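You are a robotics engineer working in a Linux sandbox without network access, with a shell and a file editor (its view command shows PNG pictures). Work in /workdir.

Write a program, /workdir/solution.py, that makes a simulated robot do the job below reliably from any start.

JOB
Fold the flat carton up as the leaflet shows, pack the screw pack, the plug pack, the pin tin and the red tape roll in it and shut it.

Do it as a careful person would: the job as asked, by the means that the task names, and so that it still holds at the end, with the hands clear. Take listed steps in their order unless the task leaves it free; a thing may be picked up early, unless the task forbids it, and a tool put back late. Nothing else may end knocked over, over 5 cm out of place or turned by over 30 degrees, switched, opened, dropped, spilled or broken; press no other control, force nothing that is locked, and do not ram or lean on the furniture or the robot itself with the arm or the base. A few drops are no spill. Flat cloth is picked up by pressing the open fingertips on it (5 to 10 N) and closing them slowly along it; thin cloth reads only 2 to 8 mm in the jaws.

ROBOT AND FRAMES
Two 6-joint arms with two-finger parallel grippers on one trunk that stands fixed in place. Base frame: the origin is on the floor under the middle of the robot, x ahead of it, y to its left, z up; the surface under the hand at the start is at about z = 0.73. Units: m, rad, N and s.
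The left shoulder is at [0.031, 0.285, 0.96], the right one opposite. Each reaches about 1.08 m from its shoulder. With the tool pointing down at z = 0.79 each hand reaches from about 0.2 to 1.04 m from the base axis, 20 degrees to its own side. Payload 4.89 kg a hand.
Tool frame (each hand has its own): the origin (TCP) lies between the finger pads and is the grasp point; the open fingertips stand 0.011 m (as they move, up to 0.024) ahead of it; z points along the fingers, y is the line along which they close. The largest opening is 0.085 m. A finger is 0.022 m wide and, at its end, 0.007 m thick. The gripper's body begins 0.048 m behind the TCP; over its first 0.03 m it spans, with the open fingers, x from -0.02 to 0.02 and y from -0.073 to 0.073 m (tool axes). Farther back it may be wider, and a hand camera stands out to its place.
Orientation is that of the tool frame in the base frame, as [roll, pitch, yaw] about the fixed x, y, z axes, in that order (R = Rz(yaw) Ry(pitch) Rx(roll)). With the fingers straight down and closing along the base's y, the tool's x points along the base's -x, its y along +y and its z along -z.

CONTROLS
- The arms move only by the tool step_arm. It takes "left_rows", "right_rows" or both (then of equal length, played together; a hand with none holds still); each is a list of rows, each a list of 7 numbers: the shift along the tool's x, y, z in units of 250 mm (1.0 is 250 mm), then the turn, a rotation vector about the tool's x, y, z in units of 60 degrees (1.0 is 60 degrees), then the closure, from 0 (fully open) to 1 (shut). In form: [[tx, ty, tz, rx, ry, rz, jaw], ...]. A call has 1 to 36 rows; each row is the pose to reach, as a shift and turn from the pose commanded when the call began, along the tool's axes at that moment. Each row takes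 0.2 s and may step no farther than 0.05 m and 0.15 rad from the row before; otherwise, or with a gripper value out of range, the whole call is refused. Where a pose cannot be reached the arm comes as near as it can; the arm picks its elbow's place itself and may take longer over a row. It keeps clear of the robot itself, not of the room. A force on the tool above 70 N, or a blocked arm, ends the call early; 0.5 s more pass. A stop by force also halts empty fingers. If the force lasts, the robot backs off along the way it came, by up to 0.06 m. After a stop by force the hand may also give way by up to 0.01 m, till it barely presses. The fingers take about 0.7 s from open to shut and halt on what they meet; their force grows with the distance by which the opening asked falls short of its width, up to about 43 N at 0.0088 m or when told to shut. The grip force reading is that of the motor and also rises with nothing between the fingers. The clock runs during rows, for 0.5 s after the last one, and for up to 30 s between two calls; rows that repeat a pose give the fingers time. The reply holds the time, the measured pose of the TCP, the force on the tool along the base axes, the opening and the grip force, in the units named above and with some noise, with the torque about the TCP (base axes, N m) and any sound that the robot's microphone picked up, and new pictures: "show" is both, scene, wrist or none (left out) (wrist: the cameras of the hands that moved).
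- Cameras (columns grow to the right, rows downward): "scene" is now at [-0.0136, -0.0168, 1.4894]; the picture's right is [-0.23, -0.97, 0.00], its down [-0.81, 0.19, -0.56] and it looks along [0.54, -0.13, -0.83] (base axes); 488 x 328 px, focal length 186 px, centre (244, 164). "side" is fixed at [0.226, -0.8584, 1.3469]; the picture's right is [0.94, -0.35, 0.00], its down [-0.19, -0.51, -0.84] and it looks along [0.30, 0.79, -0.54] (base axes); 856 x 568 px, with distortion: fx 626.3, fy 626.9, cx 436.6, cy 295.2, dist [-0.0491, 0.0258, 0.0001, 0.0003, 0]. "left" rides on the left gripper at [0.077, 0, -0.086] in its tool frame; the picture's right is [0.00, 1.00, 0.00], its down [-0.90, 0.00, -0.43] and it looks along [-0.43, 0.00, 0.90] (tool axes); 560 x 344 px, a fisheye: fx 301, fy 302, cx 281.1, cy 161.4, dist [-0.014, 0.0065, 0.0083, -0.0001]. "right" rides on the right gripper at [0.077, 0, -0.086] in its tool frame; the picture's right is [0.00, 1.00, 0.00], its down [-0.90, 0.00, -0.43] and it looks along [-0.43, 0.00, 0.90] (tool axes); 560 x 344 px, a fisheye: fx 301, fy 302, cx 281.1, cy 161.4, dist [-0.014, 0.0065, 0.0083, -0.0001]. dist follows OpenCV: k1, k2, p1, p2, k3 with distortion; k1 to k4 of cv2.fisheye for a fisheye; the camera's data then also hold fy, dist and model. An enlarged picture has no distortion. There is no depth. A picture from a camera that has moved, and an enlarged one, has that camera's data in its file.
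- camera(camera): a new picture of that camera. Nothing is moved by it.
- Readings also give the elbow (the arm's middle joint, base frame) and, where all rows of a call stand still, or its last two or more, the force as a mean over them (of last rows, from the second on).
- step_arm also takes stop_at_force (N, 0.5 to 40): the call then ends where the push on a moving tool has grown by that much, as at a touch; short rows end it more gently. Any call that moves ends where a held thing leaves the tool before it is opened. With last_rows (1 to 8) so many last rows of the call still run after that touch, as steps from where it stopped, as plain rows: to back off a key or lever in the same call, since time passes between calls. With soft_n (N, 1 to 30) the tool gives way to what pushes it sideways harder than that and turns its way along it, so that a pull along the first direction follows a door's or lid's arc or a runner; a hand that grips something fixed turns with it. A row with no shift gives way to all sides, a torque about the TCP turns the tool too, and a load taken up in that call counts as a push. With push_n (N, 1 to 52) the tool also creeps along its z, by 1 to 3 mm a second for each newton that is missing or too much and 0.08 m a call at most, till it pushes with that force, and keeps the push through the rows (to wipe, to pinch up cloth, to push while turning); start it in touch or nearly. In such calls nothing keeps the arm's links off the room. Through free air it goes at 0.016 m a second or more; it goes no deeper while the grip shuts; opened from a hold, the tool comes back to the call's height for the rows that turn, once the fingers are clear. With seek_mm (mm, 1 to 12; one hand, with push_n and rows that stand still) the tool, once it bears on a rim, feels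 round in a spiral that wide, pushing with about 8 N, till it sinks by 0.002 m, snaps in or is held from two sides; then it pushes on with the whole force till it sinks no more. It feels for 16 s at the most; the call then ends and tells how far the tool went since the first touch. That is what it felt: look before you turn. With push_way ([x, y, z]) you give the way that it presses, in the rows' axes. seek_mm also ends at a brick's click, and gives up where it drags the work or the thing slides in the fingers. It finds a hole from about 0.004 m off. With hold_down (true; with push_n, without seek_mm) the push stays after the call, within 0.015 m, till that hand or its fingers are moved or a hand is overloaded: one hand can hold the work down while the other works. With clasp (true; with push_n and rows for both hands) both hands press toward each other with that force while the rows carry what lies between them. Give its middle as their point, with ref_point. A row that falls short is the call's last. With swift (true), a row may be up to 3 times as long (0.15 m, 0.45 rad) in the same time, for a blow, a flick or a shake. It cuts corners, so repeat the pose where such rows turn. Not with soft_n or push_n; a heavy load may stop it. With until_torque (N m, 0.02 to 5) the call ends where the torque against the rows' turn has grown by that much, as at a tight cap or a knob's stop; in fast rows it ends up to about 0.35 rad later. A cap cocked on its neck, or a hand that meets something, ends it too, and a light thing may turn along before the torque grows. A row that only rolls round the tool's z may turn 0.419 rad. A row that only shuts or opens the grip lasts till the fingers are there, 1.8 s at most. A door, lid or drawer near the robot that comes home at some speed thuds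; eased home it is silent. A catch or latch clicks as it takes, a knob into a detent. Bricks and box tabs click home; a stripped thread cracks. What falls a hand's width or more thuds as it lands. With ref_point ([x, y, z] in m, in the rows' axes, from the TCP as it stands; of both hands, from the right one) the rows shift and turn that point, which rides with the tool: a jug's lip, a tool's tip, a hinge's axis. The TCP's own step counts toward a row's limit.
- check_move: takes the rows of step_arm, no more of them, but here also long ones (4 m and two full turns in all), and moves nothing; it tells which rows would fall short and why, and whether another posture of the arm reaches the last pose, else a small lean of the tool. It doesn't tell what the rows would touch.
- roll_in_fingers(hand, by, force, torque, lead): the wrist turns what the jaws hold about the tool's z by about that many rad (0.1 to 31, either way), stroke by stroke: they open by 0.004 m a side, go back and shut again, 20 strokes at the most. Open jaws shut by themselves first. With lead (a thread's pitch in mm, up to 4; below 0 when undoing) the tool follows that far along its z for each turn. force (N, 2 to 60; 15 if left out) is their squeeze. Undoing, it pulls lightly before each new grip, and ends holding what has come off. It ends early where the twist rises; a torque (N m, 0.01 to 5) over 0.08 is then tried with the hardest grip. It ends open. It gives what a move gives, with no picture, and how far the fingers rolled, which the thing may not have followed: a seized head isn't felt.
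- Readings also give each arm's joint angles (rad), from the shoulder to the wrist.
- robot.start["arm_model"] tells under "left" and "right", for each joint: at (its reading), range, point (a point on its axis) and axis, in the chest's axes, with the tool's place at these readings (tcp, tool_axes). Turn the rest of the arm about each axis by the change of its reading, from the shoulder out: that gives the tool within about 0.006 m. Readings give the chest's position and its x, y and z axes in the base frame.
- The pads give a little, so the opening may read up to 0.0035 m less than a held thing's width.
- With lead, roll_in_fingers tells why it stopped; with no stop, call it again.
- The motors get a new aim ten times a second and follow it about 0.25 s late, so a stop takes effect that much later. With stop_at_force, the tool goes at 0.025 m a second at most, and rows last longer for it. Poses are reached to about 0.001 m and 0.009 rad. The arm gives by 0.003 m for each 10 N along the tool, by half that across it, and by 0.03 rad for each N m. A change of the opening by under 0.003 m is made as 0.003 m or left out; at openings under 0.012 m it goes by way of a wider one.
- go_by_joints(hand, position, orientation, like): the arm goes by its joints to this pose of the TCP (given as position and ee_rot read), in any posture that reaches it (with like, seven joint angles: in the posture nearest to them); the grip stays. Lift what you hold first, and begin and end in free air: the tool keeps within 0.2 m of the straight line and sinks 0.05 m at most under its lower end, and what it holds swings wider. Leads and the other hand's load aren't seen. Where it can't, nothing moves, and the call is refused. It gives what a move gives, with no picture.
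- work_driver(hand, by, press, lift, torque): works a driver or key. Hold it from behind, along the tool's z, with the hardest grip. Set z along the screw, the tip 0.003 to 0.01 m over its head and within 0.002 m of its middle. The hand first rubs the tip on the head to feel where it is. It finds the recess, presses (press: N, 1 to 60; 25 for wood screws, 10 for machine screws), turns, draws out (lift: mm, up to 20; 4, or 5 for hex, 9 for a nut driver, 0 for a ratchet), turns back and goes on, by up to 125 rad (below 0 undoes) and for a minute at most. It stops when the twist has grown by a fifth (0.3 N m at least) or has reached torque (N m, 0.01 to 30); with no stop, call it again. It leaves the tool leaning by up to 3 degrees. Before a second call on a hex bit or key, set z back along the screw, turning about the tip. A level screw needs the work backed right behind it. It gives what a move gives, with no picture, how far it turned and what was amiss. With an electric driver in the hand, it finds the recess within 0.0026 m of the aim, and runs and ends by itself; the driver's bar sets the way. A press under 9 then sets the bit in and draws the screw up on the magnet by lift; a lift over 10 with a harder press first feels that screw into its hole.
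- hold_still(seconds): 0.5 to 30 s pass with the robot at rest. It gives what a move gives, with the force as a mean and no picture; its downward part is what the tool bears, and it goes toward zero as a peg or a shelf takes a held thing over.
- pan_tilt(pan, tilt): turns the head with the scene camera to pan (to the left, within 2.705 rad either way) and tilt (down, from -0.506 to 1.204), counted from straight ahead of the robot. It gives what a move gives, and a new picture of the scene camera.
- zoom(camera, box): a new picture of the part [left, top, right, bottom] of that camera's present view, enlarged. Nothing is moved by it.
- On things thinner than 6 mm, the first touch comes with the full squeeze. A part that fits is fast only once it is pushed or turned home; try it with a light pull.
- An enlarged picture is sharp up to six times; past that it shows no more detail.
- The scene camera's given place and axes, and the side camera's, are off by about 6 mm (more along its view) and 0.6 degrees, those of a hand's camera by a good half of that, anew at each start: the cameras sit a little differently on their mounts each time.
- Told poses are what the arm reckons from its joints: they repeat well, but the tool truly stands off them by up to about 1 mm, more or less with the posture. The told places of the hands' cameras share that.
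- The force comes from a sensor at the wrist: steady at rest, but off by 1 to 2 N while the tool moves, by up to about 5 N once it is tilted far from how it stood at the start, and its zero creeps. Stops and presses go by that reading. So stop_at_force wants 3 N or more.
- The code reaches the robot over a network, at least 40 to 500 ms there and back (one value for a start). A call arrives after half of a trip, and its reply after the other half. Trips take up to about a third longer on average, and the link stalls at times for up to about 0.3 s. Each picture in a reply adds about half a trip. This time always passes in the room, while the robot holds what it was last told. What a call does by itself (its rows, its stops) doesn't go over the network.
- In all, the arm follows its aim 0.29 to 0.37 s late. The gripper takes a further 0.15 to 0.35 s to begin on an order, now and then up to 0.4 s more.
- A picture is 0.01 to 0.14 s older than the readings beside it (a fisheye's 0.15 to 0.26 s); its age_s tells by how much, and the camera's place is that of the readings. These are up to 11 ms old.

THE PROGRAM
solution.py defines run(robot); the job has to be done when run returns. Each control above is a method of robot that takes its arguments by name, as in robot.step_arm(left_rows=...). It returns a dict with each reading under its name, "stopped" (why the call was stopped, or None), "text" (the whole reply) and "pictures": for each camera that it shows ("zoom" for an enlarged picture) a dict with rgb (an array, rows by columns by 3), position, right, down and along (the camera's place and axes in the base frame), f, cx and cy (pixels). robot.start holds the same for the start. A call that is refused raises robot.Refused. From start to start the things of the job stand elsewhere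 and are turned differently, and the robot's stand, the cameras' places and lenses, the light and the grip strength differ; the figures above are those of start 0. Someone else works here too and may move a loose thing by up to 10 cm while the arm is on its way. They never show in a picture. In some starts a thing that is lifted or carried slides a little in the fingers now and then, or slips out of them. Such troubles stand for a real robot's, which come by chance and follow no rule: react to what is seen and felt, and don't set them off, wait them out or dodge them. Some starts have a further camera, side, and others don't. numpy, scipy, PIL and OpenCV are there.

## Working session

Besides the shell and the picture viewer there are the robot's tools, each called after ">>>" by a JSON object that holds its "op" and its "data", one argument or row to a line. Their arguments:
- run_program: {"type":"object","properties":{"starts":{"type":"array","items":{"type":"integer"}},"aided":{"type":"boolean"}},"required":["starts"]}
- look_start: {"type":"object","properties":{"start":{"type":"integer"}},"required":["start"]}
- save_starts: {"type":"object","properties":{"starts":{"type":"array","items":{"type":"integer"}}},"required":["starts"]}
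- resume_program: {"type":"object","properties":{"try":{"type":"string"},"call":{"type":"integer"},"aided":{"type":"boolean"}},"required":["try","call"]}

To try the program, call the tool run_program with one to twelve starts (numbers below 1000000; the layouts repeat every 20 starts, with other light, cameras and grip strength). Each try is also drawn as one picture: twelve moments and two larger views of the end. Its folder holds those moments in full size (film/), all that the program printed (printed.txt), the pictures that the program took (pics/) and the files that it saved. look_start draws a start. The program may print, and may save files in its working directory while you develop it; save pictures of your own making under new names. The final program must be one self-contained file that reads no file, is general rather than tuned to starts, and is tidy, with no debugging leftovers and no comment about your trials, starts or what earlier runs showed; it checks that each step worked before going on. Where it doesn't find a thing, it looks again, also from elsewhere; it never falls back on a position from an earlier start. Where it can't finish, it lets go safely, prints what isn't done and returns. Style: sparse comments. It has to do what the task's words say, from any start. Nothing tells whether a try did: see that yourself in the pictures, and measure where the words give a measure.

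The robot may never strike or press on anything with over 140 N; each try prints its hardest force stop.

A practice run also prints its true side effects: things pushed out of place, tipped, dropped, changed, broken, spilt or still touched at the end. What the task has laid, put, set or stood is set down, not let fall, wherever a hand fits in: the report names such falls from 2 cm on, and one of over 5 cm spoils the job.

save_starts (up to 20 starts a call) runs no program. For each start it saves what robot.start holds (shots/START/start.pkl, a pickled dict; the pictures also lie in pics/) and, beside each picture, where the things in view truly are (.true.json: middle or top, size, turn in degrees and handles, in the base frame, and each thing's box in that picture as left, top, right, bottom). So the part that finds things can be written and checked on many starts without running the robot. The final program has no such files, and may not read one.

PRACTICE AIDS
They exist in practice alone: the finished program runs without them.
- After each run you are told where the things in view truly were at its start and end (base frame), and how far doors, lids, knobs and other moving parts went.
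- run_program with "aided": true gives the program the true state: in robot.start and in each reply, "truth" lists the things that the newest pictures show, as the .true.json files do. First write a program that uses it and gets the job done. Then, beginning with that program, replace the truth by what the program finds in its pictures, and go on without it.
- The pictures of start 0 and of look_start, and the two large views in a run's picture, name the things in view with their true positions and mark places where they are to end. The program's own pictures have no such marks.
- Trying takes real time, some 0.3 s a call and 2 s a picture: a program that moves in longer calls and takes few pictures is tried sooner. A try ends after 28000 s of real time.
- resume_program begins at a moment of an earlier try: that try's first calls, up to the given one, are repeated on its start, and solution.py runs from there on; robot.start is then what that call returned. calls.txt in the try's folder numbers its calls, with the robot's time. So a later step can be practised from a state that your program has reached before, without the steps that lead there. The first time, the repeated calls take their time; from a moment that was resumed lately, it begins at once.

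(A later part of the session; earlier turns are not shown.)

```bash
cd /workdir && cat src/carton.py src/items.py
```

```text
def blank():
    """The carton's panels: parent, a point of the crease, the way out from it, and the outline, in mm.

    x runs along the front wall and y towards the lid, from the middle of the bottom."""
    def across(*half):
        return list(half) + [(-x, y) for x, y in half]
    panels = {
        'bottom': (None, 0, Y, across((86.5, -79), (86.5, 79))),
        'front': ('bottom', -79 * Y, -Y, across((87.8, -79), (87.8, -129))),
        'top': ('front', -129 * Y, -Y, across((84, -129), (84, -136))),
        'inner': ('top', -136 * Y, -Y, across((84, -136), (81.2, -184.5))),
        'back': ('bottom', 79 * Y, Y, across((86.5, 79), (86.5, 129.2))),
        'lid': ('back', 129.2 * Y, Y, across((83, 129.2), (83, 277.5))),
        'flap': ('lid', 277.1 * Y, Y, across((77.5, 277.1), (66, 319.1)))}
    for s in (1, -1):
        def mirrored(*points):
            return [(s * x, y) for x, y in points]
        side = 'side', s
        panels['tab', s] = 'inner', 0, -Y, mirrored((31, -184), (64, -184), (63, -187.5), (32, -187.5))
        panels[side] = 'bottom', 86.5 * s * X, s * X, mirrored((86.5, -77), (136.7, -77), (136.7, 77), (86.5, 77))
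        panels['front ear', s] = side, -75.6 * Y, -Y, mirrored((90, -76), (134.8, -76), (134.8, -116), (124.4, -136), (90, -136))
        panels['back ear', s] = side, 75.6 * Y, Y, mirrored((90, 76), (134.7, 76), (134.7, 113), (124.4, 133.2), (90, 133.2))
        panels['wing', s] = 'lid', 82 * s * X, s * X, mirrored((82, 135), (99, 143), (113.5, 160), (124.2, 182),
                                                               (124.2, 255), (82, 270))
    return panels


PANELS = blank()


def folded(centre, yaw, angles):
    """The panels as solids in the base frame, for creases bent by these angles in degrees."""
    placed, solids = {None: (turn(Z, yaw), centre)}, []
    for name, (parent, crease, out, outline) in PANELS.items():
        R, p = placed[parent]
        if angles.get(name):
            Q = turn(np.cross(out, Z), rad(angles[name]))
            R, p = R @ Q, p + R @ (crease - Q @ crease) * MM
        placed[name] = R, p
        solids.append(np.array([(x, y, z) for x, y in outline for z in (-1.5, 1.5)]) * MM @ R.T + p)
    return solids


def find_flat(views, mounts, z):
    """The place and turn at which the flat carton best matches these pictures, and the mat's middle in x."""
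    cell = 0.004
    grid = np.stack(np.meshgrid(np.arange(-0.1, 1.2, cell), np.arange(-0.8, 0.8, cell), [z], indexing='ij'), -1)[:, :, 0]
    card = sum(cv2.remap(view.votes(), np.float32(view.project(grid, mounts[view.hand])), None, cv2.INTER_LINEAR)
               for view in views)
    mat = np.append(grid[card < -0.9, 0], 0.5)
    best = (-np.inf, None, None)
    for yaw in rad(np.arange(0, 360, 2.0)):
        shape = np.zeros((181, 181), np.uint8)
        for s in folded(np.zeros(3), yaw, {}):
            cv2.fillConvexPoly(shape, cv2.convexHull(np.int32(16 * (90 + s[:, 1::-1] / cell))), 1, shift=4)
        shape = 2 * np.float32(shape) - cv2.dilate(shape, np.ones((9, 9), np.uint8))
        _, score, _, (j, i) = cv2.minMaxLoc(cv2.matchTemplate(card, shape, cv2.TM_CCORR))
        if score > best[0]:
            best = score, grid[i + 90, j + 90], yaw
    return *best[1:], np.percentile(mat, [2, 98]).mean()


def track(views, mounts, centre, yaw, angles, firm, creases):
    """Fits a partly folded carton, starting from what is expected.

    The firm creases keep their angles; those in creases may stand at any."""
    angles = dict.fromkeys(creases, 0) | angles
    votes = [view.votes(view.draw(folded(centre, yaw, angles), mounts[view.hand])) for view in views]
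    names = [name for name in angles if name not in firm]
    x = vec(*centre[:2], yaw, *(angles[name] for name in names))

    def model(x):
        return folded(vec(x[0], x[1], centre[2]), x[2], angles | dict(zip(names, x[3:]))), mounts

    def cover(x):
        solids = model(x)[0]
        return sum(vote[view.draw(solids, mounts[view.hand])].sum() for view, vote in zip(views, votes))
    axes = np.eye(len(x))
    for _ in range(2):
        for i in (3 + names.index(name) for name in creases):
            expected = angles[names[i - 3]]
            tries = np.arange(-60 if 'ear' in names[i - 3][0] else 0, 131, 5)
            x[i] = max(tries, key=lambda a: cover(x + (a - x[i]) * axes[i]) - 3 * abs(a - expected))
        best = cover(x)
        for step in (0.04, 0.015, 0.005):
            moves = [k * step * m for m in (axes[0], axes[1], 5 * axes[2]) for k in (1, -1)]
            while max(scores := [cover(x + m) for m in moves]) > best:
                best, x = max(scores), x + moves[np.argmax(scores)]
    x, _, share = fit(views, 'card', model, x, [0.01, 0.01, 0.05] + [4] * len(names), (8, 5, 3, 2))
    return vec(x[0], x[1], centre[2]), x[2], angles | dict(zip(names, x[3:])), share


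# Length, width and height; a round thing has no length.
ITEMS = {'screw pack': (0.056, 0.040, 0.020), 'plug pack': (0.058, 0.042, 0.020),
         'pin tin': (None, 0.048, 0.019), 'red tape roll': (None, 0.050, 0.019)}


def item_shape(name):
    """The corners of the part of a thing that has its colour."""
    length, width, height = ITEMS[name]
    if length:
        ring = np.array([(x, y) for x in (-length, length) for y in (-width, width)]) / 2
    else:
        ring = width / 2 * np.array([(np.cos(a), np.sin(a)) for a in rad(np.arange(0, 360, 15))])
    return np.array([(x, y, z) for x, y in ring for z in (height / 2, 0.003 if name == 'pin tin' else -height / 2)])


def spot(view, name, mount, z):
    """Roughly where a picture shows a thing, or None."""
    mask = cv2.morphologyEx(np.uint8(view.mask(name)), cv2.MORPH_OPEN, np.ones((3, 3), np.uint8))
    mask = cv2.morphologyEx(mask, cv2.MORPH_CLOSE, np.ones((5, 5), np.uint8))
    best, place = 0.3, None
    for blob in cv2.findContours(mask, cv2.RETR_EXTERNAL, cv2.CHAIN_APPROX_SIMPLE)[0]:
        middle, size, _ = cv2.minAreaRect(blob)
        p = view.on_plane(vec(*middle), z, mount)
        whole = view.draw([item_shape(name) + p], mount).sum() + 1
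        share = cv2.contourArea(cv2.convexHull(blob)) / whole
        if best < share < 1.7 and max(size) < 2.2 * np.sqrt(whole) and 0.15 < p[0] < 1.05 and abs(p[1]) < 0.8:
            best, place = share, p
    return place


def item_pose(views, name, mounts, near):
    """The middle and the axes of a thing that lies near this place, and how well its outline fits."""
    shape, best = item_shape(name), (None, None, -1)

    def axes(x):
        return Rot.from_rotvec([x[3], x[4], 0]).as_matrix() @ turn(Z, x[5])

    def model(x):
        return [shape @ axes(x).T + x[:3]], mounts
    for yaw in rad([0, 45, 90, 135] if ITEMS[name][0] else [0]):
        for tilt in rad([(0, 0), (18, 0), (-18, 0), (0, 18), (0, -18)]):
            x, _, share = fit(views, name, model, [*near, *tilt, yaw], [0.02, 0.02, 0.006, 0.4, 0.4, 0.8], (14, 8, 4, 2))
            if share > best[2]:
                best = x[:3], axes(x), share
    return best


def clearance(pose, points):
    """How far the hand stays from these points."""
    boxes = hand_boxes(pose.gap)
    beyond = np.abs(((points - pose.p) @ pose.R)[:, None] - boxes[:, 0]) - boxes[:, 1]
    return (np.linalg.norm(beyond.clip(0), axis=2) + beyond.max(2).clip(None, 0)).min()


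def filled(solid):
    """Points all over a convex solid."""
    shares = np.linspace(0, 1, 15)[:, None, None, None]
    return (shares * solid[:, None] + (1 - shares) * solid).reshape(-1, 3)
```

```bash
cd /workdir && cat src/job.py
```

```text
HELD = 38, 8  # angles of the back wall and the lid while the wings and the flap are folded


def on_panel(d, deg, length, lap):
    """Where the tip of an upright finger goes to hold a panel at this angle, lapping its edge."""
    e = swing(d, Z, deg)
    return length * e - HALF * swing(d, Z, deg + 90) - lap * (Z if deg < 90 else e)


def backing(points, m, R, thick=FINGER_T):
    """How far the fingers must back off along m to be just clear of these points."""
    q, w = points @ R, m @ R + 1e-9
    t = (q[None] - np.array([[-FINGER_W, -thick, -1], [FINGER_W, thick, 0]])[:, None]) / w
    enter, leave = t.min(0).max(1), t.max(0).min(1)
    return leave[enter < leave].max()


class Bench:
    """Knows where the carton is. Its frame has x along the front wall and y towards the lid.

    The hand at the front wall is called front, the one at the lid back."""
    LOOKOUTS = ((0.52, 0.17), (0.68, 0.30), (0.42, 0.34), (0.70, 0.15), (0.58, 0.48))

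    def __init__(self, robot):
        self.A = Arms(robot)
        self.mounts = {h: np.zeros(6) for h in HANDS}
        self.angles, self.firm, self.loaded = {}, set(), None
        self.set_carton(vec(0.5, 0, TABLE), np.pi)

    def set_carton(self, centre, yaw):
        self.c, self.yaw, self.C = np.array(centre, float), yaw, turn(Z, yaw)
        self.front, self.back = HANDS if self.C[1, 1] < 0 else HANDS[::-1]
        self.sides = (1, -1) if self.C[0, 0] > 0 else (-1, 1)  # far, near
        self.near = self.sides[1] * X
        self.upright = frame(-Z, self.near)

    def at(self, p, R, gap=0.0, x=0.0, y=0.0):
        """The pose that puts the point (x, y) of the fingertips' plane at p; p and R are in the carton's frame."""
        R = self.C @ R
        return Pose(self.c + self.C @ p - R @ vec(x, y, tip_reach(gap)), R, gap)

    def local(self, p):
        return (p - self.c) @ self.C

    def shift(self, h, d, gap=None):
        return self.A.aim[h].moved(self.C @ d, gap)

    def push(self, h):
        return -np.array(self.A.last[h + '_force']) @ self.C

    def play(self, paths, **options):
        why = self.A.play(paths, **options)
        if why:
            raise Trouble(why)

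    def go(self, h, goals, step=0.03, angle=0.13):
        self.play({h: self.A.path(h, goals, step, angle)})

    def touch(self, h, goal, step=MM, force=3):
        """Feels its way towards goal and tells whether it met something."""
        self.A.sync(h)
        return bool(self.A.play({h: self.A.path(h, goal, step)}, stop_at_force=force))

    def grip(self, h, gap):
        self.go(h, [self.A.aim[h].moved(gap=gap)] * 3)
        return self.A.gap(h)

    def is_at(self, h, p, within):
        return np.linalg.norm(self.local(self.A.pose(h).tip()) - p) < within

    def route(self, h, goal):
        """A way to goal that keeps above the carton."""
        top = max(s[:, 2].max() for s in folded(self.c, self.yaw, self.angles)) + 0.06
        now = self.A.aim[h]
        return [q.moved(max(top - q.p[2], 0) * Z) for q in (now, goal)] + [goal]

    def withdraw(self, hands=HANDS):
        """Puts down or lets go of what the hands hold and draws them back."""
        A = self.A
        for h in hands:
            A.sync(h)
            holds = h == self.loaded or (A.aim[h].gap == 0 and A.gap(h) > MM)
            if h == self.loaded:
                self.touch(h, A.aim[h].moved((TABLE - A.aim[h].tip()[2]) * Z), 0.004)
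                self.loaded = None
            if holds:
                A.play({h: [A.aim[h].moved(gap=min(A.gap(h) + 0.014, OPEN))] * 4})
            if holds or A.aim[h].tip()[2] < TABLE + 0.16:
                back = A.aim[h].moved(-0.08 * A.aim[h].R[:, 2])
                A.play({h: A.path(h, [back, back.moved(0.05 * Z)], 0.02)})

    def look(self, goals):
        """Takes the hands through lists of poses and returns their pictures."""
        goals = {h: [q.moved(gap=self.A.aim[h].gap) for q in g] if h == self.loaded else g for h, g in goals.items()}
        why = self.A.play({h: self.A.path(h, g + g[-1:] * 2, 0.04) for h, g in goals.items()}, show='wrist')
        if why:
            for h in goals:
                self.A.sync(h)
            self.A.play({h: [self.A.aim[h]] * 2 for h in goals}, show='wrist', tries=0)
        for h in goals:
            self.A.sync(h)
        return [View(self.A.last['pictures'][h], h, self.A.aim[h]) for h in goals]

    def look_out(self, x, y):
        return self.look({h: self.route(h, self.A.looking(h, vec(x, side * y, TABLE + 0.44), -Z, -X))
                          for h, side in zip(HANDS, (1, -1))})

    def look_over(self, places):
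        eye = 0.1 * self.near + 0.26 * Z
        along, top = self.C @ swing(-Z, -self.near, 22), self.C @ self.near
        return self.look({h: self.route(h, self.A.looking(h, self.c + self.C @ (eye + y * Y), along, top))
                          for h, y in places.items()})

    def calibrate(self, views, z_spread):
        """Finds the flat carton and the errors of the hand cameras' mounts together."""
        def model(x):
            return folded(x[:3], x[3], {}), dict(zip(HANDS, x[4:].reshape(2, 6)))
        spread = [0.02, 0.02, z_spread, 0.05] + ([0.003] * 3 + [0.005] * 3) * 2
        x, _, share = fit(views, 'card', model, [*self.c, self.yaw] + [0] * 12, spread)
        self.set_carton(x[:3], x[3])
        self.mounts = model(x)[1]
        return share

    def find_carton(self):
        for lookout in self.LOOKOUTS:
            views = self.look_out(*lookout)
            centre, yaw, self.mat_x = find_flat(views, self.mounts, TABLE + 0.013)
            self.set_carton(centre, yaw)
            if self.calibrate(views, 0.01) < 0.5:
                continue
            F, B = self.front, self.back
            views += self.look({h: [self.A.looking(h, self.c + self.C @ vec(0, y, 0.25), -Z, self.C @ top)]
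                                for h, y, top in ((F, -0.11, Y), (B, 0.24, -Y))})
            views += self.look_over({F: -0.08, B: 0.22})
            if self.calibrate(views, 0.01) < 0.7:
                continue
            self.go(F, self.at(0.015 * Z, self.upright, 0.02))
            self.touch(F, self.at(0.006 * Z, self.upright, 0.02), 0.003)
            if self.touch(F, self.at(-0.008 * Z, self.upright, 0.02)):
                self.c[2] = self.A.aim[F].tip()[2] - HALF
                self.calibrate(views, 0.0001)
                self.go(F, [self.shift(F, 0.05 * Z), self.at(vec(0, -0.12, 0.14), self.upright, OPEN)])
                return
        raise Trouble('the carton was not found')

    def measure(self, views, creases=()):
        """Returns the share of the carton's outline that these pictures bear out, and how far it has moved."""
        centre, yaw, angles, share = track(views, self.mounts, self.c, self.yaw, self.angles, self.firm, creases)
        moved = np.linalg.norm(centre - self.c)
        if share > 0.45 or (share > 0.25 and moved > 0.03):
            self.set_carton(centre, yaw)
            self.angles = angles
        return share, moved

    def survey(self, places, *creases):
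        """Measures where the carton is now, and how far these creases are bent."""
        for further, need in ((0, 0.65), (0, 0.6), (0.05, 0.6), (0, 0.55), (0.05, 0.5), (0.1, 0.45)):
            if need == 0.55:
                self.withdraw()
                creases = [name for name in PANELS if name in creases or (name in self.angles and name not in self.firm)]
                self.measure(self.look_out(self.c[0] + 0.03, 0.17))
            views = self.look_over({h: y + further * (1 if h == self.back else -1) for h, y in places.items()})
            share, moved = self.measure(views, creases)
            if share > need and moved < 0.03:
                return views
        raise Trouble('the carton is not seen as it should be')


class Folder(Bench):
    clicked = False

    def rest_on(self, h, p, lean):
        """Brings the shut fingers to rest on this point of the carton, ready to press it down."""
        out = Y if h == self.back else -Y
        R = frame(swing(-Z, -out, lean), out)
        self.go(h, [self.at(p + 0.14 * Z + 0.05 * out, R), self.at(p + 0.06 * Z, R)])
        if not (self.touch(h, self.at(p + 0.015 * Z, R), 0.005, 4) or self.touch(h, self.at(p - 0.003 * Z, R), 0.002, 4)):
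            raise Trouble('the carton is not under the hand')

    def pin(self, y):
        for _ in range(4):
            if self.is_at(self.back, y * Y + 0.007 * Z, 0.009):
                return
            self.withdraw([self.back])
            self.rest_on(self.back, y * Y + 0.001 * Z, 32)
            self.survey({self.front: -0.11})
        raise Trouble('the carton could not be held down')

    def press(self, h, force=29):
        self.A.sync(h)
        for _ in range(4):
            now = -self.push(h)[2]
            if now > 0.85 * force:
                break
            self.go(h, self.A.aim[h].moved(-(force - now) / 2200 * vec(0.15, 0, 1)), 0.004)

    def ease(self, h):
        if -self.push(h)[2] < 8:
            self.A.sync(h)
        self.go(h, self.A.aim[h].moved(self.A.pose(h).p - self.A.aim[h].p + MM * Z), 0.004)

    def catch_edge(self, edge, d, R, gap, x, force):
        """Stands the fingers beside the edge of a flat panel and presses them against it."""
        h = self.front

        def beside(out, up):
            return self.at(edge + (out * d + up * Z) * MM, R, gap, x)
        # Coming from the card's side nudges away anything that lies close to the edge.
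        self.go(h, [beside(-18, 100), beside(-18, 8), beside(10, 8), beside(4, 5)], 0.02)
        low = self.shift(h, 0.3 * MM * Z) if self.touch(h, beside(4, -5)) else beside(4, -1.5)
        self.press(self.back)
        self.go(h, [low] * 2)
        zero = self.push(h)
        self.go(h, self.shift(h, -5.5 * MM * d), 0.5 * MM)
        for _ in range(6):
            now = -(self.push(h) - zero) @ d
            if now > 0.85 * force:
                break
            self.go(h, self.shift(h, -min((force - now) / 3500, 1.5 * MM) * d), 0.5 * MM)

    def walk_down(self, d, x):
        """Rocks the hand so that each finger in turn holds the lifted edge while the other steps down past it."""
        h, out = self.front, self.C @ d
        side = np.sign(np.cross(Z, out) @ self.A.aim[h].R[:, 1])
        for corner, axis, deg in ((1, Z, 4), (1, out, 12), (1, Z, -4), (-1, Z, -4), (-1, out, -12), (-1, Z, 4)):
            a = self.A.aim[h]
            pivot = a.p + a.R @ vec(x, corner * (a.gap / 2 + FINGER_T), tip_reach(a.gap))
            self.go(h, a.turned(pivot, turn(axis, side * rad(deg))), angle=0.05)

    def pry(self, name, hinge, d, length, force, rise, to):
        """Lifts a panel's edge by friction and swings the panel up. Returns the fingers' pose by its angle."""
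        h, gap = self.front, 20 * MM
        R = frame(-Z, d) if d[1] else self.upright
        x = -FINGER_W * np.sign(R[:, 0] @ d)

        def finger(deg):
            return self.at(hinge + on_panel(d, deg, length, 7 * MM), R, gap, x)
        t, squeeze = self.angles.get(name, 0), np.zeros(3)
        if t > 40:
            t -= 20
            self.press(self.back)
            self.go(h, [finger(t).moved(0.09 * Z), finger(t)])
        else:
            t = np.degrees(np.arcsin(rise / length))
            self.catch_edge(hinge + length * d, d, R, gap, x, force)
            self.go(h, [self.shift(h, length * (swing(d, Z, k * t) - d) - k * MM * d) for k in (0.1, 0.3, 0.6, 1)])
            self.walk_down(d, x)
            squeeze = (self.A.aim[h].p - finger(t).p) @ self.C

        def pressing(deg):
            fade = np.clip((75 - deg) / 35, 0, 1)
            return finger(deg).moved(fade * self.C @ (squeeze @ d * swing(d, Z, deg - t) + squeeze[2] * Z))
        self.go(h, [pressing(deg) for deg in np.arange(t + 4, to + 4, 4).clip(0, to)], 0.008)
        return finger

    def raise_side(self, s):
        """Card springs back, so it is bent well past upright and held there."""
        self.pin(0.025)
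        finger = self.pry(('side', s), 86.5 * MM * s * X - 0.012 * Y, s * X, 50 * MM, 11, 10 * MM, 165)
        self.A.wait(6)
        self.go(self.front, [finger(t) for t in range(160, 69, -10)] + [finger(70).moved(0.06 * Z)], 0.015)
        self.ease(self.back)
        self.angles.update({('side', s): 92, ('front ear', s): -40, ('back ear', s): -40})

    def fold_ear(self, end, s, to, hold):
        h, out = (self.front, -Y) if end == 'front ear' else (self.back, Y)
        hinge = (87 * s * X + 75.5 * out + 9 * Z) * MM

        def finger(deg):
            n = swing(out, -s * X, deg + 90)
            back = HALF + FINGER_W * abs(n[0]) + FINGER_T * abs(n[1])
            return self.at(hinge + 42 * MM * swing(out, -s * X, deg) - back * n, self.upright)
        start = int(min(self.angles[end, s], 20) - 22)
        self.go(h, [finger(start).moved(0.08 * Z), finger(start)])
        self.go(h, [finger(t) for t in range(start + 5, to, 10)] + [finger(to)], 0.01)
        if hold:
            self.A.wait(hold)
        self.go(h, [finger(t) for t in range(to, 44, -15)] + [finger(40), finger(40).moved(0.08 * Z)], 0.02)
        self.angles[end, s] = 85

    def fold_front_ear(self, s):
        self.pin(0.025)
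        self.press(self.back, 20)
        self.fold_ear('front ear', s, 155, 0)
        self.ease(self.back)

    def fold_back_ear(self, s):
        self.hold_front()
        self.fold_ear('back ear', s, 160, 5)

    def raise_front(self):
        self.pin(0.06)
        finger = self.pry('front', -79 * MM * Y, -Y, 105.5 * MM, 9, 14 * MM, 97)
        self.go(self.front, [finger(t) for t in (80, 65, 50, 38)])
        self.go(self.front, self.shift(self.front, 0.06 * Z - 0.02 * Y))
        self.angles.update(front=40, top=0, inner=0)

    def roll_front(self):
        """Rolls the front wall over the ears: one finger leads the inner wall, the other ends behind the outer."""
        h, R = self.front, self.upright
        inner = np.sign(R[1, 1])

        def finger(front, top, wall, gap=0.05):
            t = front + top + wall
            p = (-79 * Y + 50 * swing(-Y, Z, front) + 7 * swing(-Y, Z, front + top)) * MM
            p = p + on_panel(-Y, t, 47.5 * MM, 10 * MM)
            if t > 190:
                gap = min(gap, p[1] + 80.5 * MM + (265 - t) * 0.06 * MM)
            return self.at(p, R, gap, y=inner * (gap / 2 + FINGER_T * np.clip((190 - t) / 20, 0, 1)))
        way = (30, 0, 0), (88, 5, 5), (90, 45, 14), (90, 65, 14), (90, 80, 18), (90, 90, 40), (90, 90, 65)
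        way = np.maximum(way, (0, self.angles['top'] - 8, self.angles['inner'] - 8))
        self.go(h, [finger(*way[0]).moved(0.05 * Z), finger(*way[0])])
        for a, b in zip(way, way[1:]):
            self.go(h, [finger(*angles) for angles in blend(a, b, 8)], 0.012)

    def lock_front(self):
        """Rolls the double wall in, pinches it low down and presses its tabs into their slots."""
        A, h, R = self.A, self.front, self.upright

        def pinch(z, gap):
            return self.at(vec(0, -80.5, z) * MM, R, gap * MM, y=-np.sign(R[1, 1]) * max(gap, 10) * MM / 2)
        self.pin(0.06)
        self.press(self.back)
        A.heard = ''
        if self.angles['front'] < 78:
            self.roll_front()
        else:
            self.go(h, [pinch(90, 45), pinch(6, 45)])
        self.angles.update(front=90, top=90, inner=90)
        self.go(h, [pinch(6, 30)] * 2)
        self.go(h, [pinch(6, 20), pinch(6.5, 16), pinch(7, 12), pinch(7.5, 8), pinch(8, 0), pinch(8, 0)])
        foot = self.c + self.C @ vec(0, -80.5, 8) * MM
        for lean in (8, 0, 8, 0):
            self.go(h, pinch(8, 0).turned(foot, turn(self.C @ X, rad(lean))), angle=0.04)
        self.go(h, [pinch(8, 30)] * 3 + [pinch(70, 30)])
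        self.go(h, [self.at(vec(0, -73, z) * MM, R) for z in (66, 66, 66, 66, 55)])
        A.sync(h)
        for _ in range(7):
            self.go(h, self.shift(h, -3 * MM * Z), 1.5 * MM)
            if -self.push(h)[2] > 22:
                break
        self.go(h, self.shift(h, 0.05 * Z))
        self.clicked |= 'click' in A.heard
        self.ease(self.back)

    def hold_front(self):
        h, p = self.front, vec(0, -75.7, 20) * MM
        if not (self.is_at(h, p, 0.008) and self.A.aim[h].gap == 0):
            self.go(h, self.route(h, self.at(p + 0.04 * Z, self.upright, 0.035)))
            if self.touch(h, self.at(p + 0.002 * Z, self.upright, 0.035), 0.005, 4):
                raise Trouble('the front wall is not where it was')
            self.go(h, [self.at(p, self.upright)] * 4)
        if not 7 * MM < self.A.gap(h) < 13 * MM:
            raise Trouble('the front wall is not between the fingers')

    def let_go_front(self):
        self.grip(self.front, 0.03)
        self.go(self.front, self.shift(self.front, 0.08 * Z))

    def lid(self, back, lid=0):
        """The lid's crease, its direction and its inner normal, for these angles of the two back creases."""
        return (79 * Y + 50.2 * swing(Y, Z, back)) * MM, swing(Y, Z, back + lid), swing(Y, Z, back + lid + 90)

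    def on_lid(self, back, lid, along, gap):
        o, e, _ = self.lid(back, lid)
        return self.at(o + along * MM * e, frame(-e, self.near), gap)

    def has_lid(self):
        return self.A.aim[self.back].gap == 0 and MM < self.A.gap(self.back) < 6 * MM

    def take_lid(self):
        """The back hand takes the lid by its end. While that lies flat, the front hand tips the tray to lift it."""
        A, F, B = self.A, self.front, self.back
        self.hold_front()
        slope = self.angles.get('back', 0), self.angles.get('lid', 0)
        if slope[0] > 15:
            self.go(B, self.route(B, self.on_lid(*slope, 240, 0.07)) + [self.on_lid(*slope, 165, 0.07)])
        else:
            level, pivot = A.aim[F], vec(0, -80.5 * MM, -HALF)

            def tipped(deg):
                return level.turned(self.c + self.C @ pivot, turn(self.C @ X, rad(deg)))
            end, e = pivot + 0.400 * swing(Y, Z, 23.7), swing(Y, Z, 38)
            R = frame(-e, self.near)
            self.go(B, self.at(end + 0.06 * e + 0.02 * Z, R, 0.07))
            self.go(F, [tipped(t) for t in range(5, 26, 5)])
            self.go(B, self.at(end - 0.025 * e, R, 0.07), 0.015)
            shares = np.linspace(0.1, 1, 10)
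            self.play({F: [tipped(25 * (1 - k)) for k in shares],
                       B: [A.aim[B].towards(self.on_lid(45, 0, 165, 0.03), k) for k in shares]})
        self.go(B, [self.on_lid(45, 0, 165, 0.03), self.on_lid(45, 0, 130, 0.024)], 0.01)
        self.go(B, [self.on_lid(45, 0, 130, 0)] * 3)
        if not self.has_lid():
            raise Trouble('the lid is not between the fingers')

    def raise_back(self):
        """Bends the back wall upright and lets it sink back to a slope, still held by the lid."""
        self.take_lid()
        self.go(self.back, [self.on_lid(*a, 130, 0) for a in blend((45, 0), (90, 0), 9)])
        self.A.wait(4)
        self.go(self.back, [self.on_lid(*a, 130, 0) for a in blend((90, 0), HELD, 6)])
        self.angles.update(back=HELD[0], lid=HELD[1])
        self.let_go_front()

    def fold_wing(self, s):
        """A slanting finger slips under the wing from the side and straightens as the wing comes up."""
        if not self.has_lid():
            self.raise_back()
            self.survey({self.front: 0})
        h, d = self.front, s * X
        o, e, n = self.lid(*HELD)
        o = o + 82 * MM * d + 106 * MM * e

        def finger(deg):
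            R = frame(swing(-n, -d, np.interp(deg, (10, 70), (22, 0))), self.near)
            a, m = swing(d, n, deg), swing(d, n, deg - 90)
            card = o + np.arange(0, 42.3, 0.2)[:, None] * MM * a + HALF * m
            tip = o + np.interp(deg, (0, 30, 70), (45, 37, 32)) * MM * a
            return self.at(tip + backing(card - tip, m, R) * m, R)
        start = finger(0).moved(self.C @ (-0.007 * n))
        self.go(h, [start.moved(self.C @ v) for v in (0.025 * d + 0.06 * (Z - Y), 0.025 * d, 0 * d)])
        self.go(h, [finger(t) for t in range(0, 166, 5)], 0.012)
        self.A.wait(7)
        self.go(h, [finger(t) for t in range(150, 69, -10)] + [finger(70).moved(self.C @ (0.07 * n))], 0.02)
        self.angles['wing', s] = 93

    def fold_flap(self):
        h, (back, lid) = self.back, HELD

        def bent(lower, deg, gap=0.0, beyond=7):
            o, e, n = self.lid(back - lower, lid)
            a = swing(e, n, deg)
            return self.at(o + 147.9 * MM * e + beyond * MM * a, frame(-a, self.near), gap)
        if not self.has_lid():
            self.raise_back()
        self.hold_front()
        self.grip(h, 0.014)
        self.go(h, bent(0, 0, 0.014), 0.012)
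        self.go(h, [bent(0, 0)] * 3)
        self.go(h, [bent(*a) for a in blend((0, 0), (22, 115), 20)])
        self.go(h, [bent(*a) for a in blend((22, 115), (6, 55), 10)])
        self.angles.update(back=33, lid=0, flap=55 * self.has_lid())
        self.go(h, [bent(6, 55, 0.04)] * 3 + [bent(6, 55, 0.06, 70)])
        self.let_go_front()

    def lid_finger(self, back, lid, along, lean):
        """The open hand with its upper finger on the lid; without along, the lower one backs the back wall."""
        o, e, n = self.lid(back, lid)
        R, gap = frame(swing(-Z, -Y, lean), self.near), 0.07
        card = o + np.arange(149.0)[:, None] * MM * e - HALF * n
        if along:
            tip, m = o + along * MM * e, -n
        else:
            tip, m = (81 * MM - (gap + FINGER_T / 2) * np.cos(rad(lean))) * Y, Z
        tip = tip + backing(card - tip, m, R, FINGER_T / 2) * m
        return self.at(tip, R, gap, y=np.sign(R[2, 1]) * (gap + FINGER_T) / 2)

    def lower_lid(self):
        F, B = self.front, self.back
        self.rest_on(F, vec(0, -76 * MM, 0.051), 35)
        self.press(F, 22)
        way = (22, 0, 128, 45), (60, 5, 128, 45), (90, 15, 70, 45), (90, 35, 65, 40), (90, 55, 68, 32)
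        start = self.lid_finger(*way[0])
        self.go(B, self.route(B, start.moved(0.09 * self.C @ swing(Y, Z, 45))) + [start])
        for a, b in zip(way, way[1:]):
            self.go(B, [self.lid_finger(*k) for k in blend(a, b, 8)], 0.015)
        self.go(B, self.lid_finger(90, 63, 0, 30), 0.004)

    def tuck_flap(self):
        F, B, R = self.front, self.back, frame(-Z, -Y)

        def finger(lid, flap):
            o, e, n = self.lid(90, lid)
            return self.at(o + 147.9 * MM * e + 31 * MM * swing(e, n, flap) + HALF * swing(e, n, flap - 90), R, x=-FINGER_W)
        self.ease(F)
        self.go(F, [self.shift(F, -0.04 * Y + 0.02 * Z), self.at(vec(0, -0.135, 0.13), R), finger(62, 30)])
        self.A.sync(F)
        self.go(F, [finger(62, flap) for flap in range(35, 106, 5)])
        lids = np.arange(64, 77, 2)
        self.play({B: [self.lid_finger(90, lid + 1, 0, 30) for lid in lids],
                   F: [finger(lid, 105 - (lid - 62) * 0.2) for lid in lids]})
        self.go(B, [self.lid_finger(90, lid, 0, 30) for lid in (79, 81)])
        self.go(F, self.shift(F, -0.05 * Y + 0.03 * Z))
        self.go(B, [self.lid_finger(90, lid, 0, 30) for lid in range(82, 95, 2)])
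        self.A.wait(3)
        self.go(B, self.shift(B, 0.1 * swing(Z, Y, 20)))
        self.angles.update(back=89, lid=91, flap=88)
```

```bash
cd /workdir && cat src/pack.py src/main.py src/dbg.py; cat b.sh lg.sh
```

```text
class Packer(Folder):
    PLACES = {'screw pack': (-37, -29), 'plug pack': (37, 32), 'pin tin': (-31, 32), 'red tape roll': (31, -29)}

    def __init__(self, robot):
        super().__init__(robot)
        self.sighted, self.packer = {}, self.front

    def note(self, views):
        for view in views:
            for name in ITEMS:
                place = spot(view, name, self.mounts[view.hand], self.c[2] + 0.008)
                if place is not None:
                    self.sighted[name] = place

    def is_packed(self, name):
        return name in self.sighted and np.abs(self.local(self.sighted[name])[:2] / MM - self.PLACES[name]).max() < 14

    def look_inside(self, name):
        """Looks into the box and tells whether the thing lies in its place."""
        wanted = {name} | set(filter(self.is_packed, ITEMS))
        self.sighted = {other: place for other, place in self.sighted.items() if other not in wanted}
        for y in (0, 0.04, -0.04):
            self.note(self.survey({self.packer: y}))
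            if wanted <= set(self.sighted):
                break
        return self.is_packed(name)

    def park(self, *hands):
        places = dict(zip(HANDS, (vec(0.45, self.c[1] + side * 0.36, TABLE + 0.28) for side in (1, -1))))
        self.A.play({h: self.A.path(h, self.route(h, Pose(places[h], frame(-Z, -X), OPEN)), 0.04) for h in hands})

    def find_item(self, name):
        """Returns the hand that is to take the thing, its middle and its axes."""
        lookouts = iter(self.LOOKOUTS * 2)
        for _ in range(14):
            if name not in self.sighted:
                self.note(self.look_out(*next(lookouts, self.LOOKOUTS[0])))
                continue
            near = self.sighted.pop(name)
            h, other = HANDS if near[1] > self.c[1] else HANDS[::-1]
            self.park(other)
            self.packer = h
            views = []
            for deg in (-40, 40):
                above = Pose(vec(*near[:2], self.c[2] + 0.16), frame(-Z, swing(-X, Y, deg)), OPEN)
                views += self.look({h: [above] if views else self.route(h, above)})
            self.note(views)
            if name in self.sighted and np.linalg.norm(self.sighted[name] - near) < 0.03:
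                middle, axes, share = item_pose(views, name, self.mounts, self.sighted[name])
                if share > 0.6:
                    return h, middle, axes
        raise Trouble(f'the {name} was not found')

    def grasp_for(self, name, middle, axes):
        """The grasp with most room round it. It leans halfway to a thing that lies aslant."""
        length, width, _ = ITEMS[name]
        n = unit(axes[:, 2] + Z)
        solids = folded(self.c, self.yaw, self.angles)
        others = [item_shape(other) + p for other, p in self.sighted.items() if other != name]
        points = np.vstack([filled(s) for s in solids[1:] + others])
        ways = (axes[:, 0], -axes[:, 0]) if length else [swing(-X, Y, deg) for deg in range(-90, 91, 15)]
        poses = [Pose(middle + n * (tip_reach(width) - 4 * MM), frame(-n, x), width + 0.018) for x in ways if x[0] < 0.4]

        def worth(q):
            return min(clearance(q, points), 0.012) - 0.002 * q.R[0, 0] - 0.015 * abs(q.R[2, 1])
        return max(poses, key=worth)

    def take(self, h, name, middle, axes):
        width, grasp = ITEMS[name][1], self.grasp_for(name, middle, axes)
        up = -grasp.R[:, 2]
        above = Pose(grasp.p + 0.05 * up + 0.09 * Z, frame(-Z, -X), grasp.gap)
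        view, = self.look({h: [above, grasp.moved(0.05 * up + 0.05 * Z), grasp.moved(0.05 * up)]})
        expected = view.draw([item_shape(name) @ axes.T + middle], self.mounts[h]) & view.seen
        self.note([view])
        if (view.mask(name) & expected).sum() < 0.55 * expected.sum():
            raise Trouble(f'the {name} has moved')
        self.go(h, grasp.moved(0.028 * up))
        if self.touch(h, grasp, 0.003, 4):
            if (self.A.aim[h].p - grasp.p) @ up > 0.007:
                raise Trouble(f'a finger met something at the {name}')
            self.go(h, self.A.aim[h].moved(MM * up))
        if abs(self.grip(h, width - 0.006) - width) > 0.004:
            self.grip(h, grasp.gap)
            raise Trouble(f'the {name} is not rightly between the fingers')
        self.loaded = h
        self.sighted.pop(name, None)

    def check_load(self, h, name):
        if self.A.gap(h) < ITEMS[name][1] - 0.0045:
            self.loaded = None
            raise Trouble(f'the {name} slipped')

    def over_place(self, h, name, z):
        return self.at(vec(*self.PLACES[name], z) * MM, frame(-Z, Y if h == self.back else -Y), self.A.aim[h].gap)

    def carry(self, h, name):
        """Carries the thing low, round the open lid, to above its place."""
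        end, z = self.over_place(h, name, 85), 0.085
        x, y, _ = self.local(self.A.aim[h].tip())
        way = [(x, y)]
        if y > 0.08:
            lid_x = (self.c + self.C @ (0.2 * Y))[0]
            side = np.sign(x) if abs(x) > 0.1 else self.sides[int(lid_x > self.mat_x - 0.02)]
            way += [(side * max(abs(x), 0.155), y), (side * 0.155, min(y, 0.25)), (side * 0.155, self.PLACES[name][1] * MM)]
        poses = [self.A.aim[h].moved(0.03 * Z), self.at(vec(x, y, z), self.upright, end.gap)]
        poses += [self.at(vec(*p, z), self.C.T @ end.R, end.gap) for p in way] + [end]
        why = self.A.play({h: self.A.path(h, poses, 0.025)}, carrying=True)
        self.check_load(h, name)
        if why:
            raise Trouble(why)

    def set_down(self, h, name):
        """Makes sure of where the box is, lowers the thing until it stands, and only then lets go."""
        share, moved = self.measure(self.look({h: [self.A.aim[h]]}))
        if share < 0.45 or moved > 0.01:
            self.survey({h: 0})
        self.check_load(h, name)
        self.go(h, [self.over_place(h, name, 85), self.over_place(h, name, 68)])
        self.touch(h, self.over_place(h, name, 2), 0.004)
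        if self.local(self.A.aim[h].tip())[2] > 0.045:
            self.go(h, self.over_place(h, name, 85))
            self.survey({h: 0})
            self.go(h, self.over_place(h, name, 85))
            self.touch(h, self.over_place(h, name, 2), 0.004)
        self.grip(h, ITEMS[name][1] + 0.01)
        self.loaded = None
        self.go(h, self.shift(h, 0.1 * Z))

    def pack(self, name):
        h, middle, axes = self.find_item(name)
        self.take(h, name, middle, axes)
        self.carry(h, name)
        self.set_down(h, name)


class Job(Packer):
    def attempt(self, act, worked, tries=4):
        """Repeats a step until it is seen to have worked."""
        for _ in range(tries):
            try:
                act()
            except Trouble as why:
                print('Trying again:', why)
                self.withdraw()
            if worked():
                return
        raise Trouble('it did not work in several tries')

    def bend(self, act, crease, least, places, *others):
        def worked():
            self.survey(places, crease, *others)
            return self.angles[crease] > least
        self.attempt(act, worked)

    def sides_up(self):
        for s in self.sides:
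            self.bend(lambda: self.raise_side(s), ('side', s), 82, {self.front: -0.1}, ('front ear', s))

    def front_ears_in(self):
        for s in self.sides:
            self.bend(lambda: self.fold_front_ear(s), ('front ear', s), 62, {self.front: -0.12})

    def front_up(self):
        self.bend(self.raise_front, 'front', 25, {self.front: -0.14})

    def front_locked(self):
        def worked():
            self.survey({self.front: -0.14}, 'front')
            if self.angles['front'] < 78:
                self.clicked = False
                self.angles.update(top=45, inner=35)
                self.survey({self.front: -0.14}, 'front', 'top', 'inner')
            return self.clicked
        self.attempt(self.lock_front, worked)
        tray = dict(front=89.5, top=92, inner=88) | {(k, s): 90.3 for k in ('side', 'front ear') for s in self.sides}
        self.angles.update(tray)
        self.firm = set(tray)
        self.withdraw([self.back])

    def back_ears_in(self):
        self.survey({self.front: -0.14, self.back: 0.2}, *(('back ear', s) for s in self.sides))
        for s in self.sides:
            self.bend(lambda: self.fold_back_ear(s), ('back ear', s), 70, {self.back: 0.2})

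    def back_up(self):
        def worked():
            if self.has_lid():
                self.survey({self.front: 0.03})
            else:
                self.survey({self.front: -0.1, self.back: 0.28}, 'back')
            return self.has_lid()
        self.attempt(self.raise_back, worked)

    def wings_in(self):
        for s in self.sides:
            self.bend(lambda: self.fold_wing(s), ('wing', s), 75, {self.front: 0.09})

    def flap_in(self):
        def worked():
            self.note(self.survey({self.front: -0.1, self.back: 0.28}))
            return self.angles.get('flap', 0) > 35
        self.attempt(self.fold_flap, worked)

    def all_packed(self):
        for _ in range(4):
            for name in ITEMS:
                if not self.is_packed(name):
                    self.attempt(lambda: self.pack(name), lambda: self.look_inside(name), 6)
            self.survey({self.front: -0.1, self.back: 0.28})
            if all(self.is_packed(name) for name in ITEMS):
                return
        raise Trouble('not all things are seen in the box')

    def lid_shut(self):
        def act():
            self.lower_lid()
            self.tuck_flap()

        def worked():
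            self.survey({self.front: -0.14, self.back: 0.14}, 'lid', 'back')
            return self.angles['back'] > 80 and self.angles['back'] + self.angles['lid'] > 174
        self.attempt(act, worked)


def run(robot):
    job = Job(robot)
    steps = [(job.find_carton, 'find the carton'), (job.sides_up, 'raise the sides'),
             (job.front_ears_in, 'turn in the front ears'), (job.front_up, 'raise the front wall'),
             (job.front_locked, 'roll and lock the front wall'), (job.back_ears_in, 'turn in the back ears'),
             (job.back_up, 'raise the back wall'), (job.wings_in, "fold the lid's wings"),
             (job.flap_in, "fold the lid's flap"), (job.all_packed, 'pack the four things'), (job.lid_shut, 'shut the lid')]
    try:
        while steps:
            steps[0][0]()
            steps.pop(0)
        print('The carton is folded, packed and shut.')
    except Exception as why:
        print(f'Stopped: {why}. Not done:', ', '.join(what for _, what in steps))
    job.withdraw()
    job.park(*HANDS)


# ---- practice only ----
import sys as _sys, time as _time, pickle as _pickle, base64 as _b64
_LOG = open('log.txt', 'w')
TRUTH = {}
SNAP = set()
NCALL = [0]
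def log(*a):
    print(*a, file=_LOG, flush=True)
def short(k):
    return ''.join(w[0] for w in k[0].split()) + '+-'[k[1] < 0] if isinstance(k, tuple) else k[:2]
def tname(k):
    if isinstance(k, tuple):
        return ('right ' if k[1] > 0 else 'left ') + ('lid wing' if k[0] == 'wing' else k[0])
    return {'front': 'front wall', 'top': 'wall top', 'inner': 'inner wall', 'back': 'back wall', 'lid': 'lid', 'flap': 'lid flap', 'bottom': '-'}[k]
def take_truth(r):
    for t in r.get('truth') or []:
        TRUTH[t['name'].replace('flat carton ', '')] = t
def truth_line(J):
    t = TRUTH.get('flat carton')
    if not t: return ''
    d = (np.array(t['centre']) - J.c) @ J.C * 1000
    s = f"true-est=({d[0]:.1f},{d[1]:.1f},{(t['yaw'] - np.degrees(J.yaw) + 180) % 360 - 180:.1f})" + (f" tilt{t['tilt']}" if t['tilt'] else '')
    return s + ' ' + ' '.join(f"{short(k)}={TRUTH[tname(k)]['now']:.0f}" for k in PANELS if k[0] != 'tab' and abs(TRUTH.get(tname(k), {}).get('now', 0)) > 1.5)
def debug(J, robot):
    A = J.A
    take_truth(robot.start)
    cam = 'side' if 'side' in robot.start['pictures'] else 'scene'
    for name in ('step_arm', 'hold_still', 'zoom', 'camera'):
        def wrap(f):
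            def g(**kw):
                NCALL[0] += 1
                r = f(**kw); take_truth(r); return r
            return g
        setattr(robot, name, wrap(getattr(robot, name)))
    pic = robot.start['pictures'][cam]
    def snap():
        q = (J.c + J.C @ vec(0, 0.04, 0.05) - pic['position']) @ np.column_stack([pic['right'], pic['down'], pic['along']])
        u, v, w = pic['cx'] + pic['f'] * q[0] / q[2], pic['cy'] + pic['f'] * q[1] / q[2], pic['f'] * 0.24 / q[2]
        H, W = pic['rgb'].shape[:2]
        robot.zoom(camera=getattr(J, 'cam', cam), box=[int(max(u - w, 0)), int(max(v - .8 * w, 0)), int(min(u + w, W)), int(min(v + .8 * w, H))])
        log(f'      snap #{NCALL[0]}', truth_line(J))
    J.snap = snap
    play, depth = A.play, [0]
    def logged(paths, *args, **kw):
        f, names = _sys._getframe(1), []
        while f and f.f_code.co_name != 'run':
            if f.f_code.co_name not in ('go', 'play', 'logged', '<lambda>', 'w', 'wm'): names.append(f'{f.f_code.co_name}:{f.f_lineno}')
            f = f.f_back
        want = {h: p[-1] for h, p in paths.items()}
        n = max(len(p) for p in paths.values())
        clear = min(apart(*[paths[h][min(i, len(paths[h]) - 1)] if h in paths else A.aim[h] for h in HANDS]) for i in range(n))
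        why = play(paths, *args, **kw)
        s = f"#{NCALL[0]} t={A.last['time']:.0f} {'<'.join(names[:2])}"
        for h in paths:
            q = A.pose(h)
            s += f" | {'F' if h == J.front else 'B'} tip={np.round(J.local(q.tip()) * 1000, 1).tolist()} F={np.round(J.push(h)).astype(int).tolist()} gap={q.gap * 1000:.1f}"
            e, a = np.linalg.norm(q.p - want[h].p) * 1000, np.degrees(np.linalg.norm(rotvec(q.R.T @ want[h].R)))
            if e > 2 or a > 1.5: s += f' ERR={e:.0f}mm,{a:.0f}d'
        for h in HANDS:
            if h not in paths and np.linalg.norm(J.push(h)) > 4: s += f" oF={np.round(J.push(h)).astype(int).tolist()}"
        if clear < 0.02: s += f' CLEAR={clear * 1000:.0f}'
        keys = ('time', 'left', 'right', 'chest', 'head', 'truth', 'picture')
        more = [l[:150] for l in A.last['text'].splitlines() if l.strip() and not l.startswith(keys)]
        more += [l[:200] for l in A.last['text'].splitlines() if 'out of reach' in l]
        log(s, *(['STOP ' + why[:60]] if why else more))
        if SNAP & {n.split(':')[0] for n in names[:1]}: snap()
        return why
    A.play = logged
    measure = J.measure
    def wm(*a):
        c0, y0 = J.c.copy(), J.yaw
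        out = measure(*a)
        d = J.local(c0) * -1000
        log(f"   SURVEY moved=({d[0]:.1f},{d[1]:.1f},{np.degrees(J.yaw - y0):.1f}) share={out[0]:.2f}", ' '.join(f'{short(k)}={v:.0f}' for k, v in J.angles.items() if k not in J.firm), '||', truth_line(J))
        save(J)
        return out
    J.measure = wm
    find = J.find_item
    def wf(name):
        h, m, R = find(name); t = TRUTH.get(name)
        log('   ITEM', name, h, np.round(m, 3), f'tilt {np.degrees(np.arccos(R[2, 2])):.0f} share {SHARE[0]:.2f}', t and (np.round((t['centre'] - m) * 1000, 1), t['tilt']))
        return h, m, R
    J.find_item = wf
SHARE = [0]
_fit = fit
def fit(*a, **k):
    r = _fit(*a, **k); SHARE[0] = r[2]; return r
STATES = {}
def save(J):
    STATES[NCALL[0]] = {k: __import__('copy').deepcopy(v) for k, v in J.__dict__.items() if k != 'A' and not callable(v)}, {h: (q.p, q.R, q.gap) for h, q in J.A.aim.items()}, J.A.camera
    _pickle.dump(STATES, open('states.pkl', 'wb'))
def restore(J, blob, n):
    d, aims, J.A.camera = _pickle.loads(_b64.b64decode(blob))
    J.__dict__.update(d); J.A.aim = {h: Pose(*a) for h, a in aims.items()}; NCALL[0] = n
def balls(q):
    w = q.gap / 2
    b = [(0, s * (w + 0.004), z, 0.012) for s in (1, -1) for z in (0.005, -0.015)] + [(0, s * (0.02 + 0.7 * w), -0.055, 0.022) for s in (1, -1)]
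    b += [(0, 0, z, 0.042) for z in (-0.1, -0.14, -0.18, -0.22)] + [(0, 0, -0.26, 0.06), (0.077, 0, -0.095, 0.025)]
    b = np.array(b); return b[:, :3] @ q.R.T + q.p, b[:, 3]
def apart(a, b):
    (p, r), (q, s) = balls(a), balls(b)
    return (np.linalg.norm(p[:, None] - q[None], axis=2) - r[:, None] - s[None]).min()
_init = Job.__init__
def _new(self, robot):
    _init(self, robot); debug(self, robot); JOB.append(self)
JOB = []
Job.__init__ = _new
_print = print
def print(*a, **k):
    if 'file' not in k:
        import traceback
        log('PRINT', *a)
        if _sys.exc_info()[0] and 'Stopped' in a[0]: log(traceback.format_exc())
        a = (' '.join(map(str, a))[:110],)
    _print(*a, **k)
_run = run
def run(robot):
    _run(robot); J = JOB[0]
    log('END', truth_line(J), items_line(J))
def items_line(J):
    return ' '.join(f"{n[:4]}={np.round(J.local(np.array(TRUTH[n]['centre'])) * 1000).astype(int).tolist()},{TRUTH[n]['tilt']}" for n in ITEMS if n in TRUTH)
#!/bin/bash
cd /workdir
if [ "$1" = final ]; then cat src/base.py src/see.py src/carton.py src/items.py src/job.py src/pack.py src/main.py > solution.py
else cat src/base.py src/see.py src/carton.py src/items.py src/job.py src/pack.py src/main.py src/dbg.py exp.py > solution.py; fi
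python3 -m py_compile solution.py && python3 -m pyflakes solution.py 2>/dev/null | head
#!/bin/bash
# short digest of a run's log
grep -nE "PRINT|ITEM|END|Traceback|Error|out of reach|CLEAR=-|CLEAR=[0-4]$|limit|share=0\.[0-6]|moved=\(-?[0-9]{2}|,-?[0-9]{2}\.[0-9],-?[0-9.]+\) share" runs/$1/log.txt | cut -c1-${2:-190}
```

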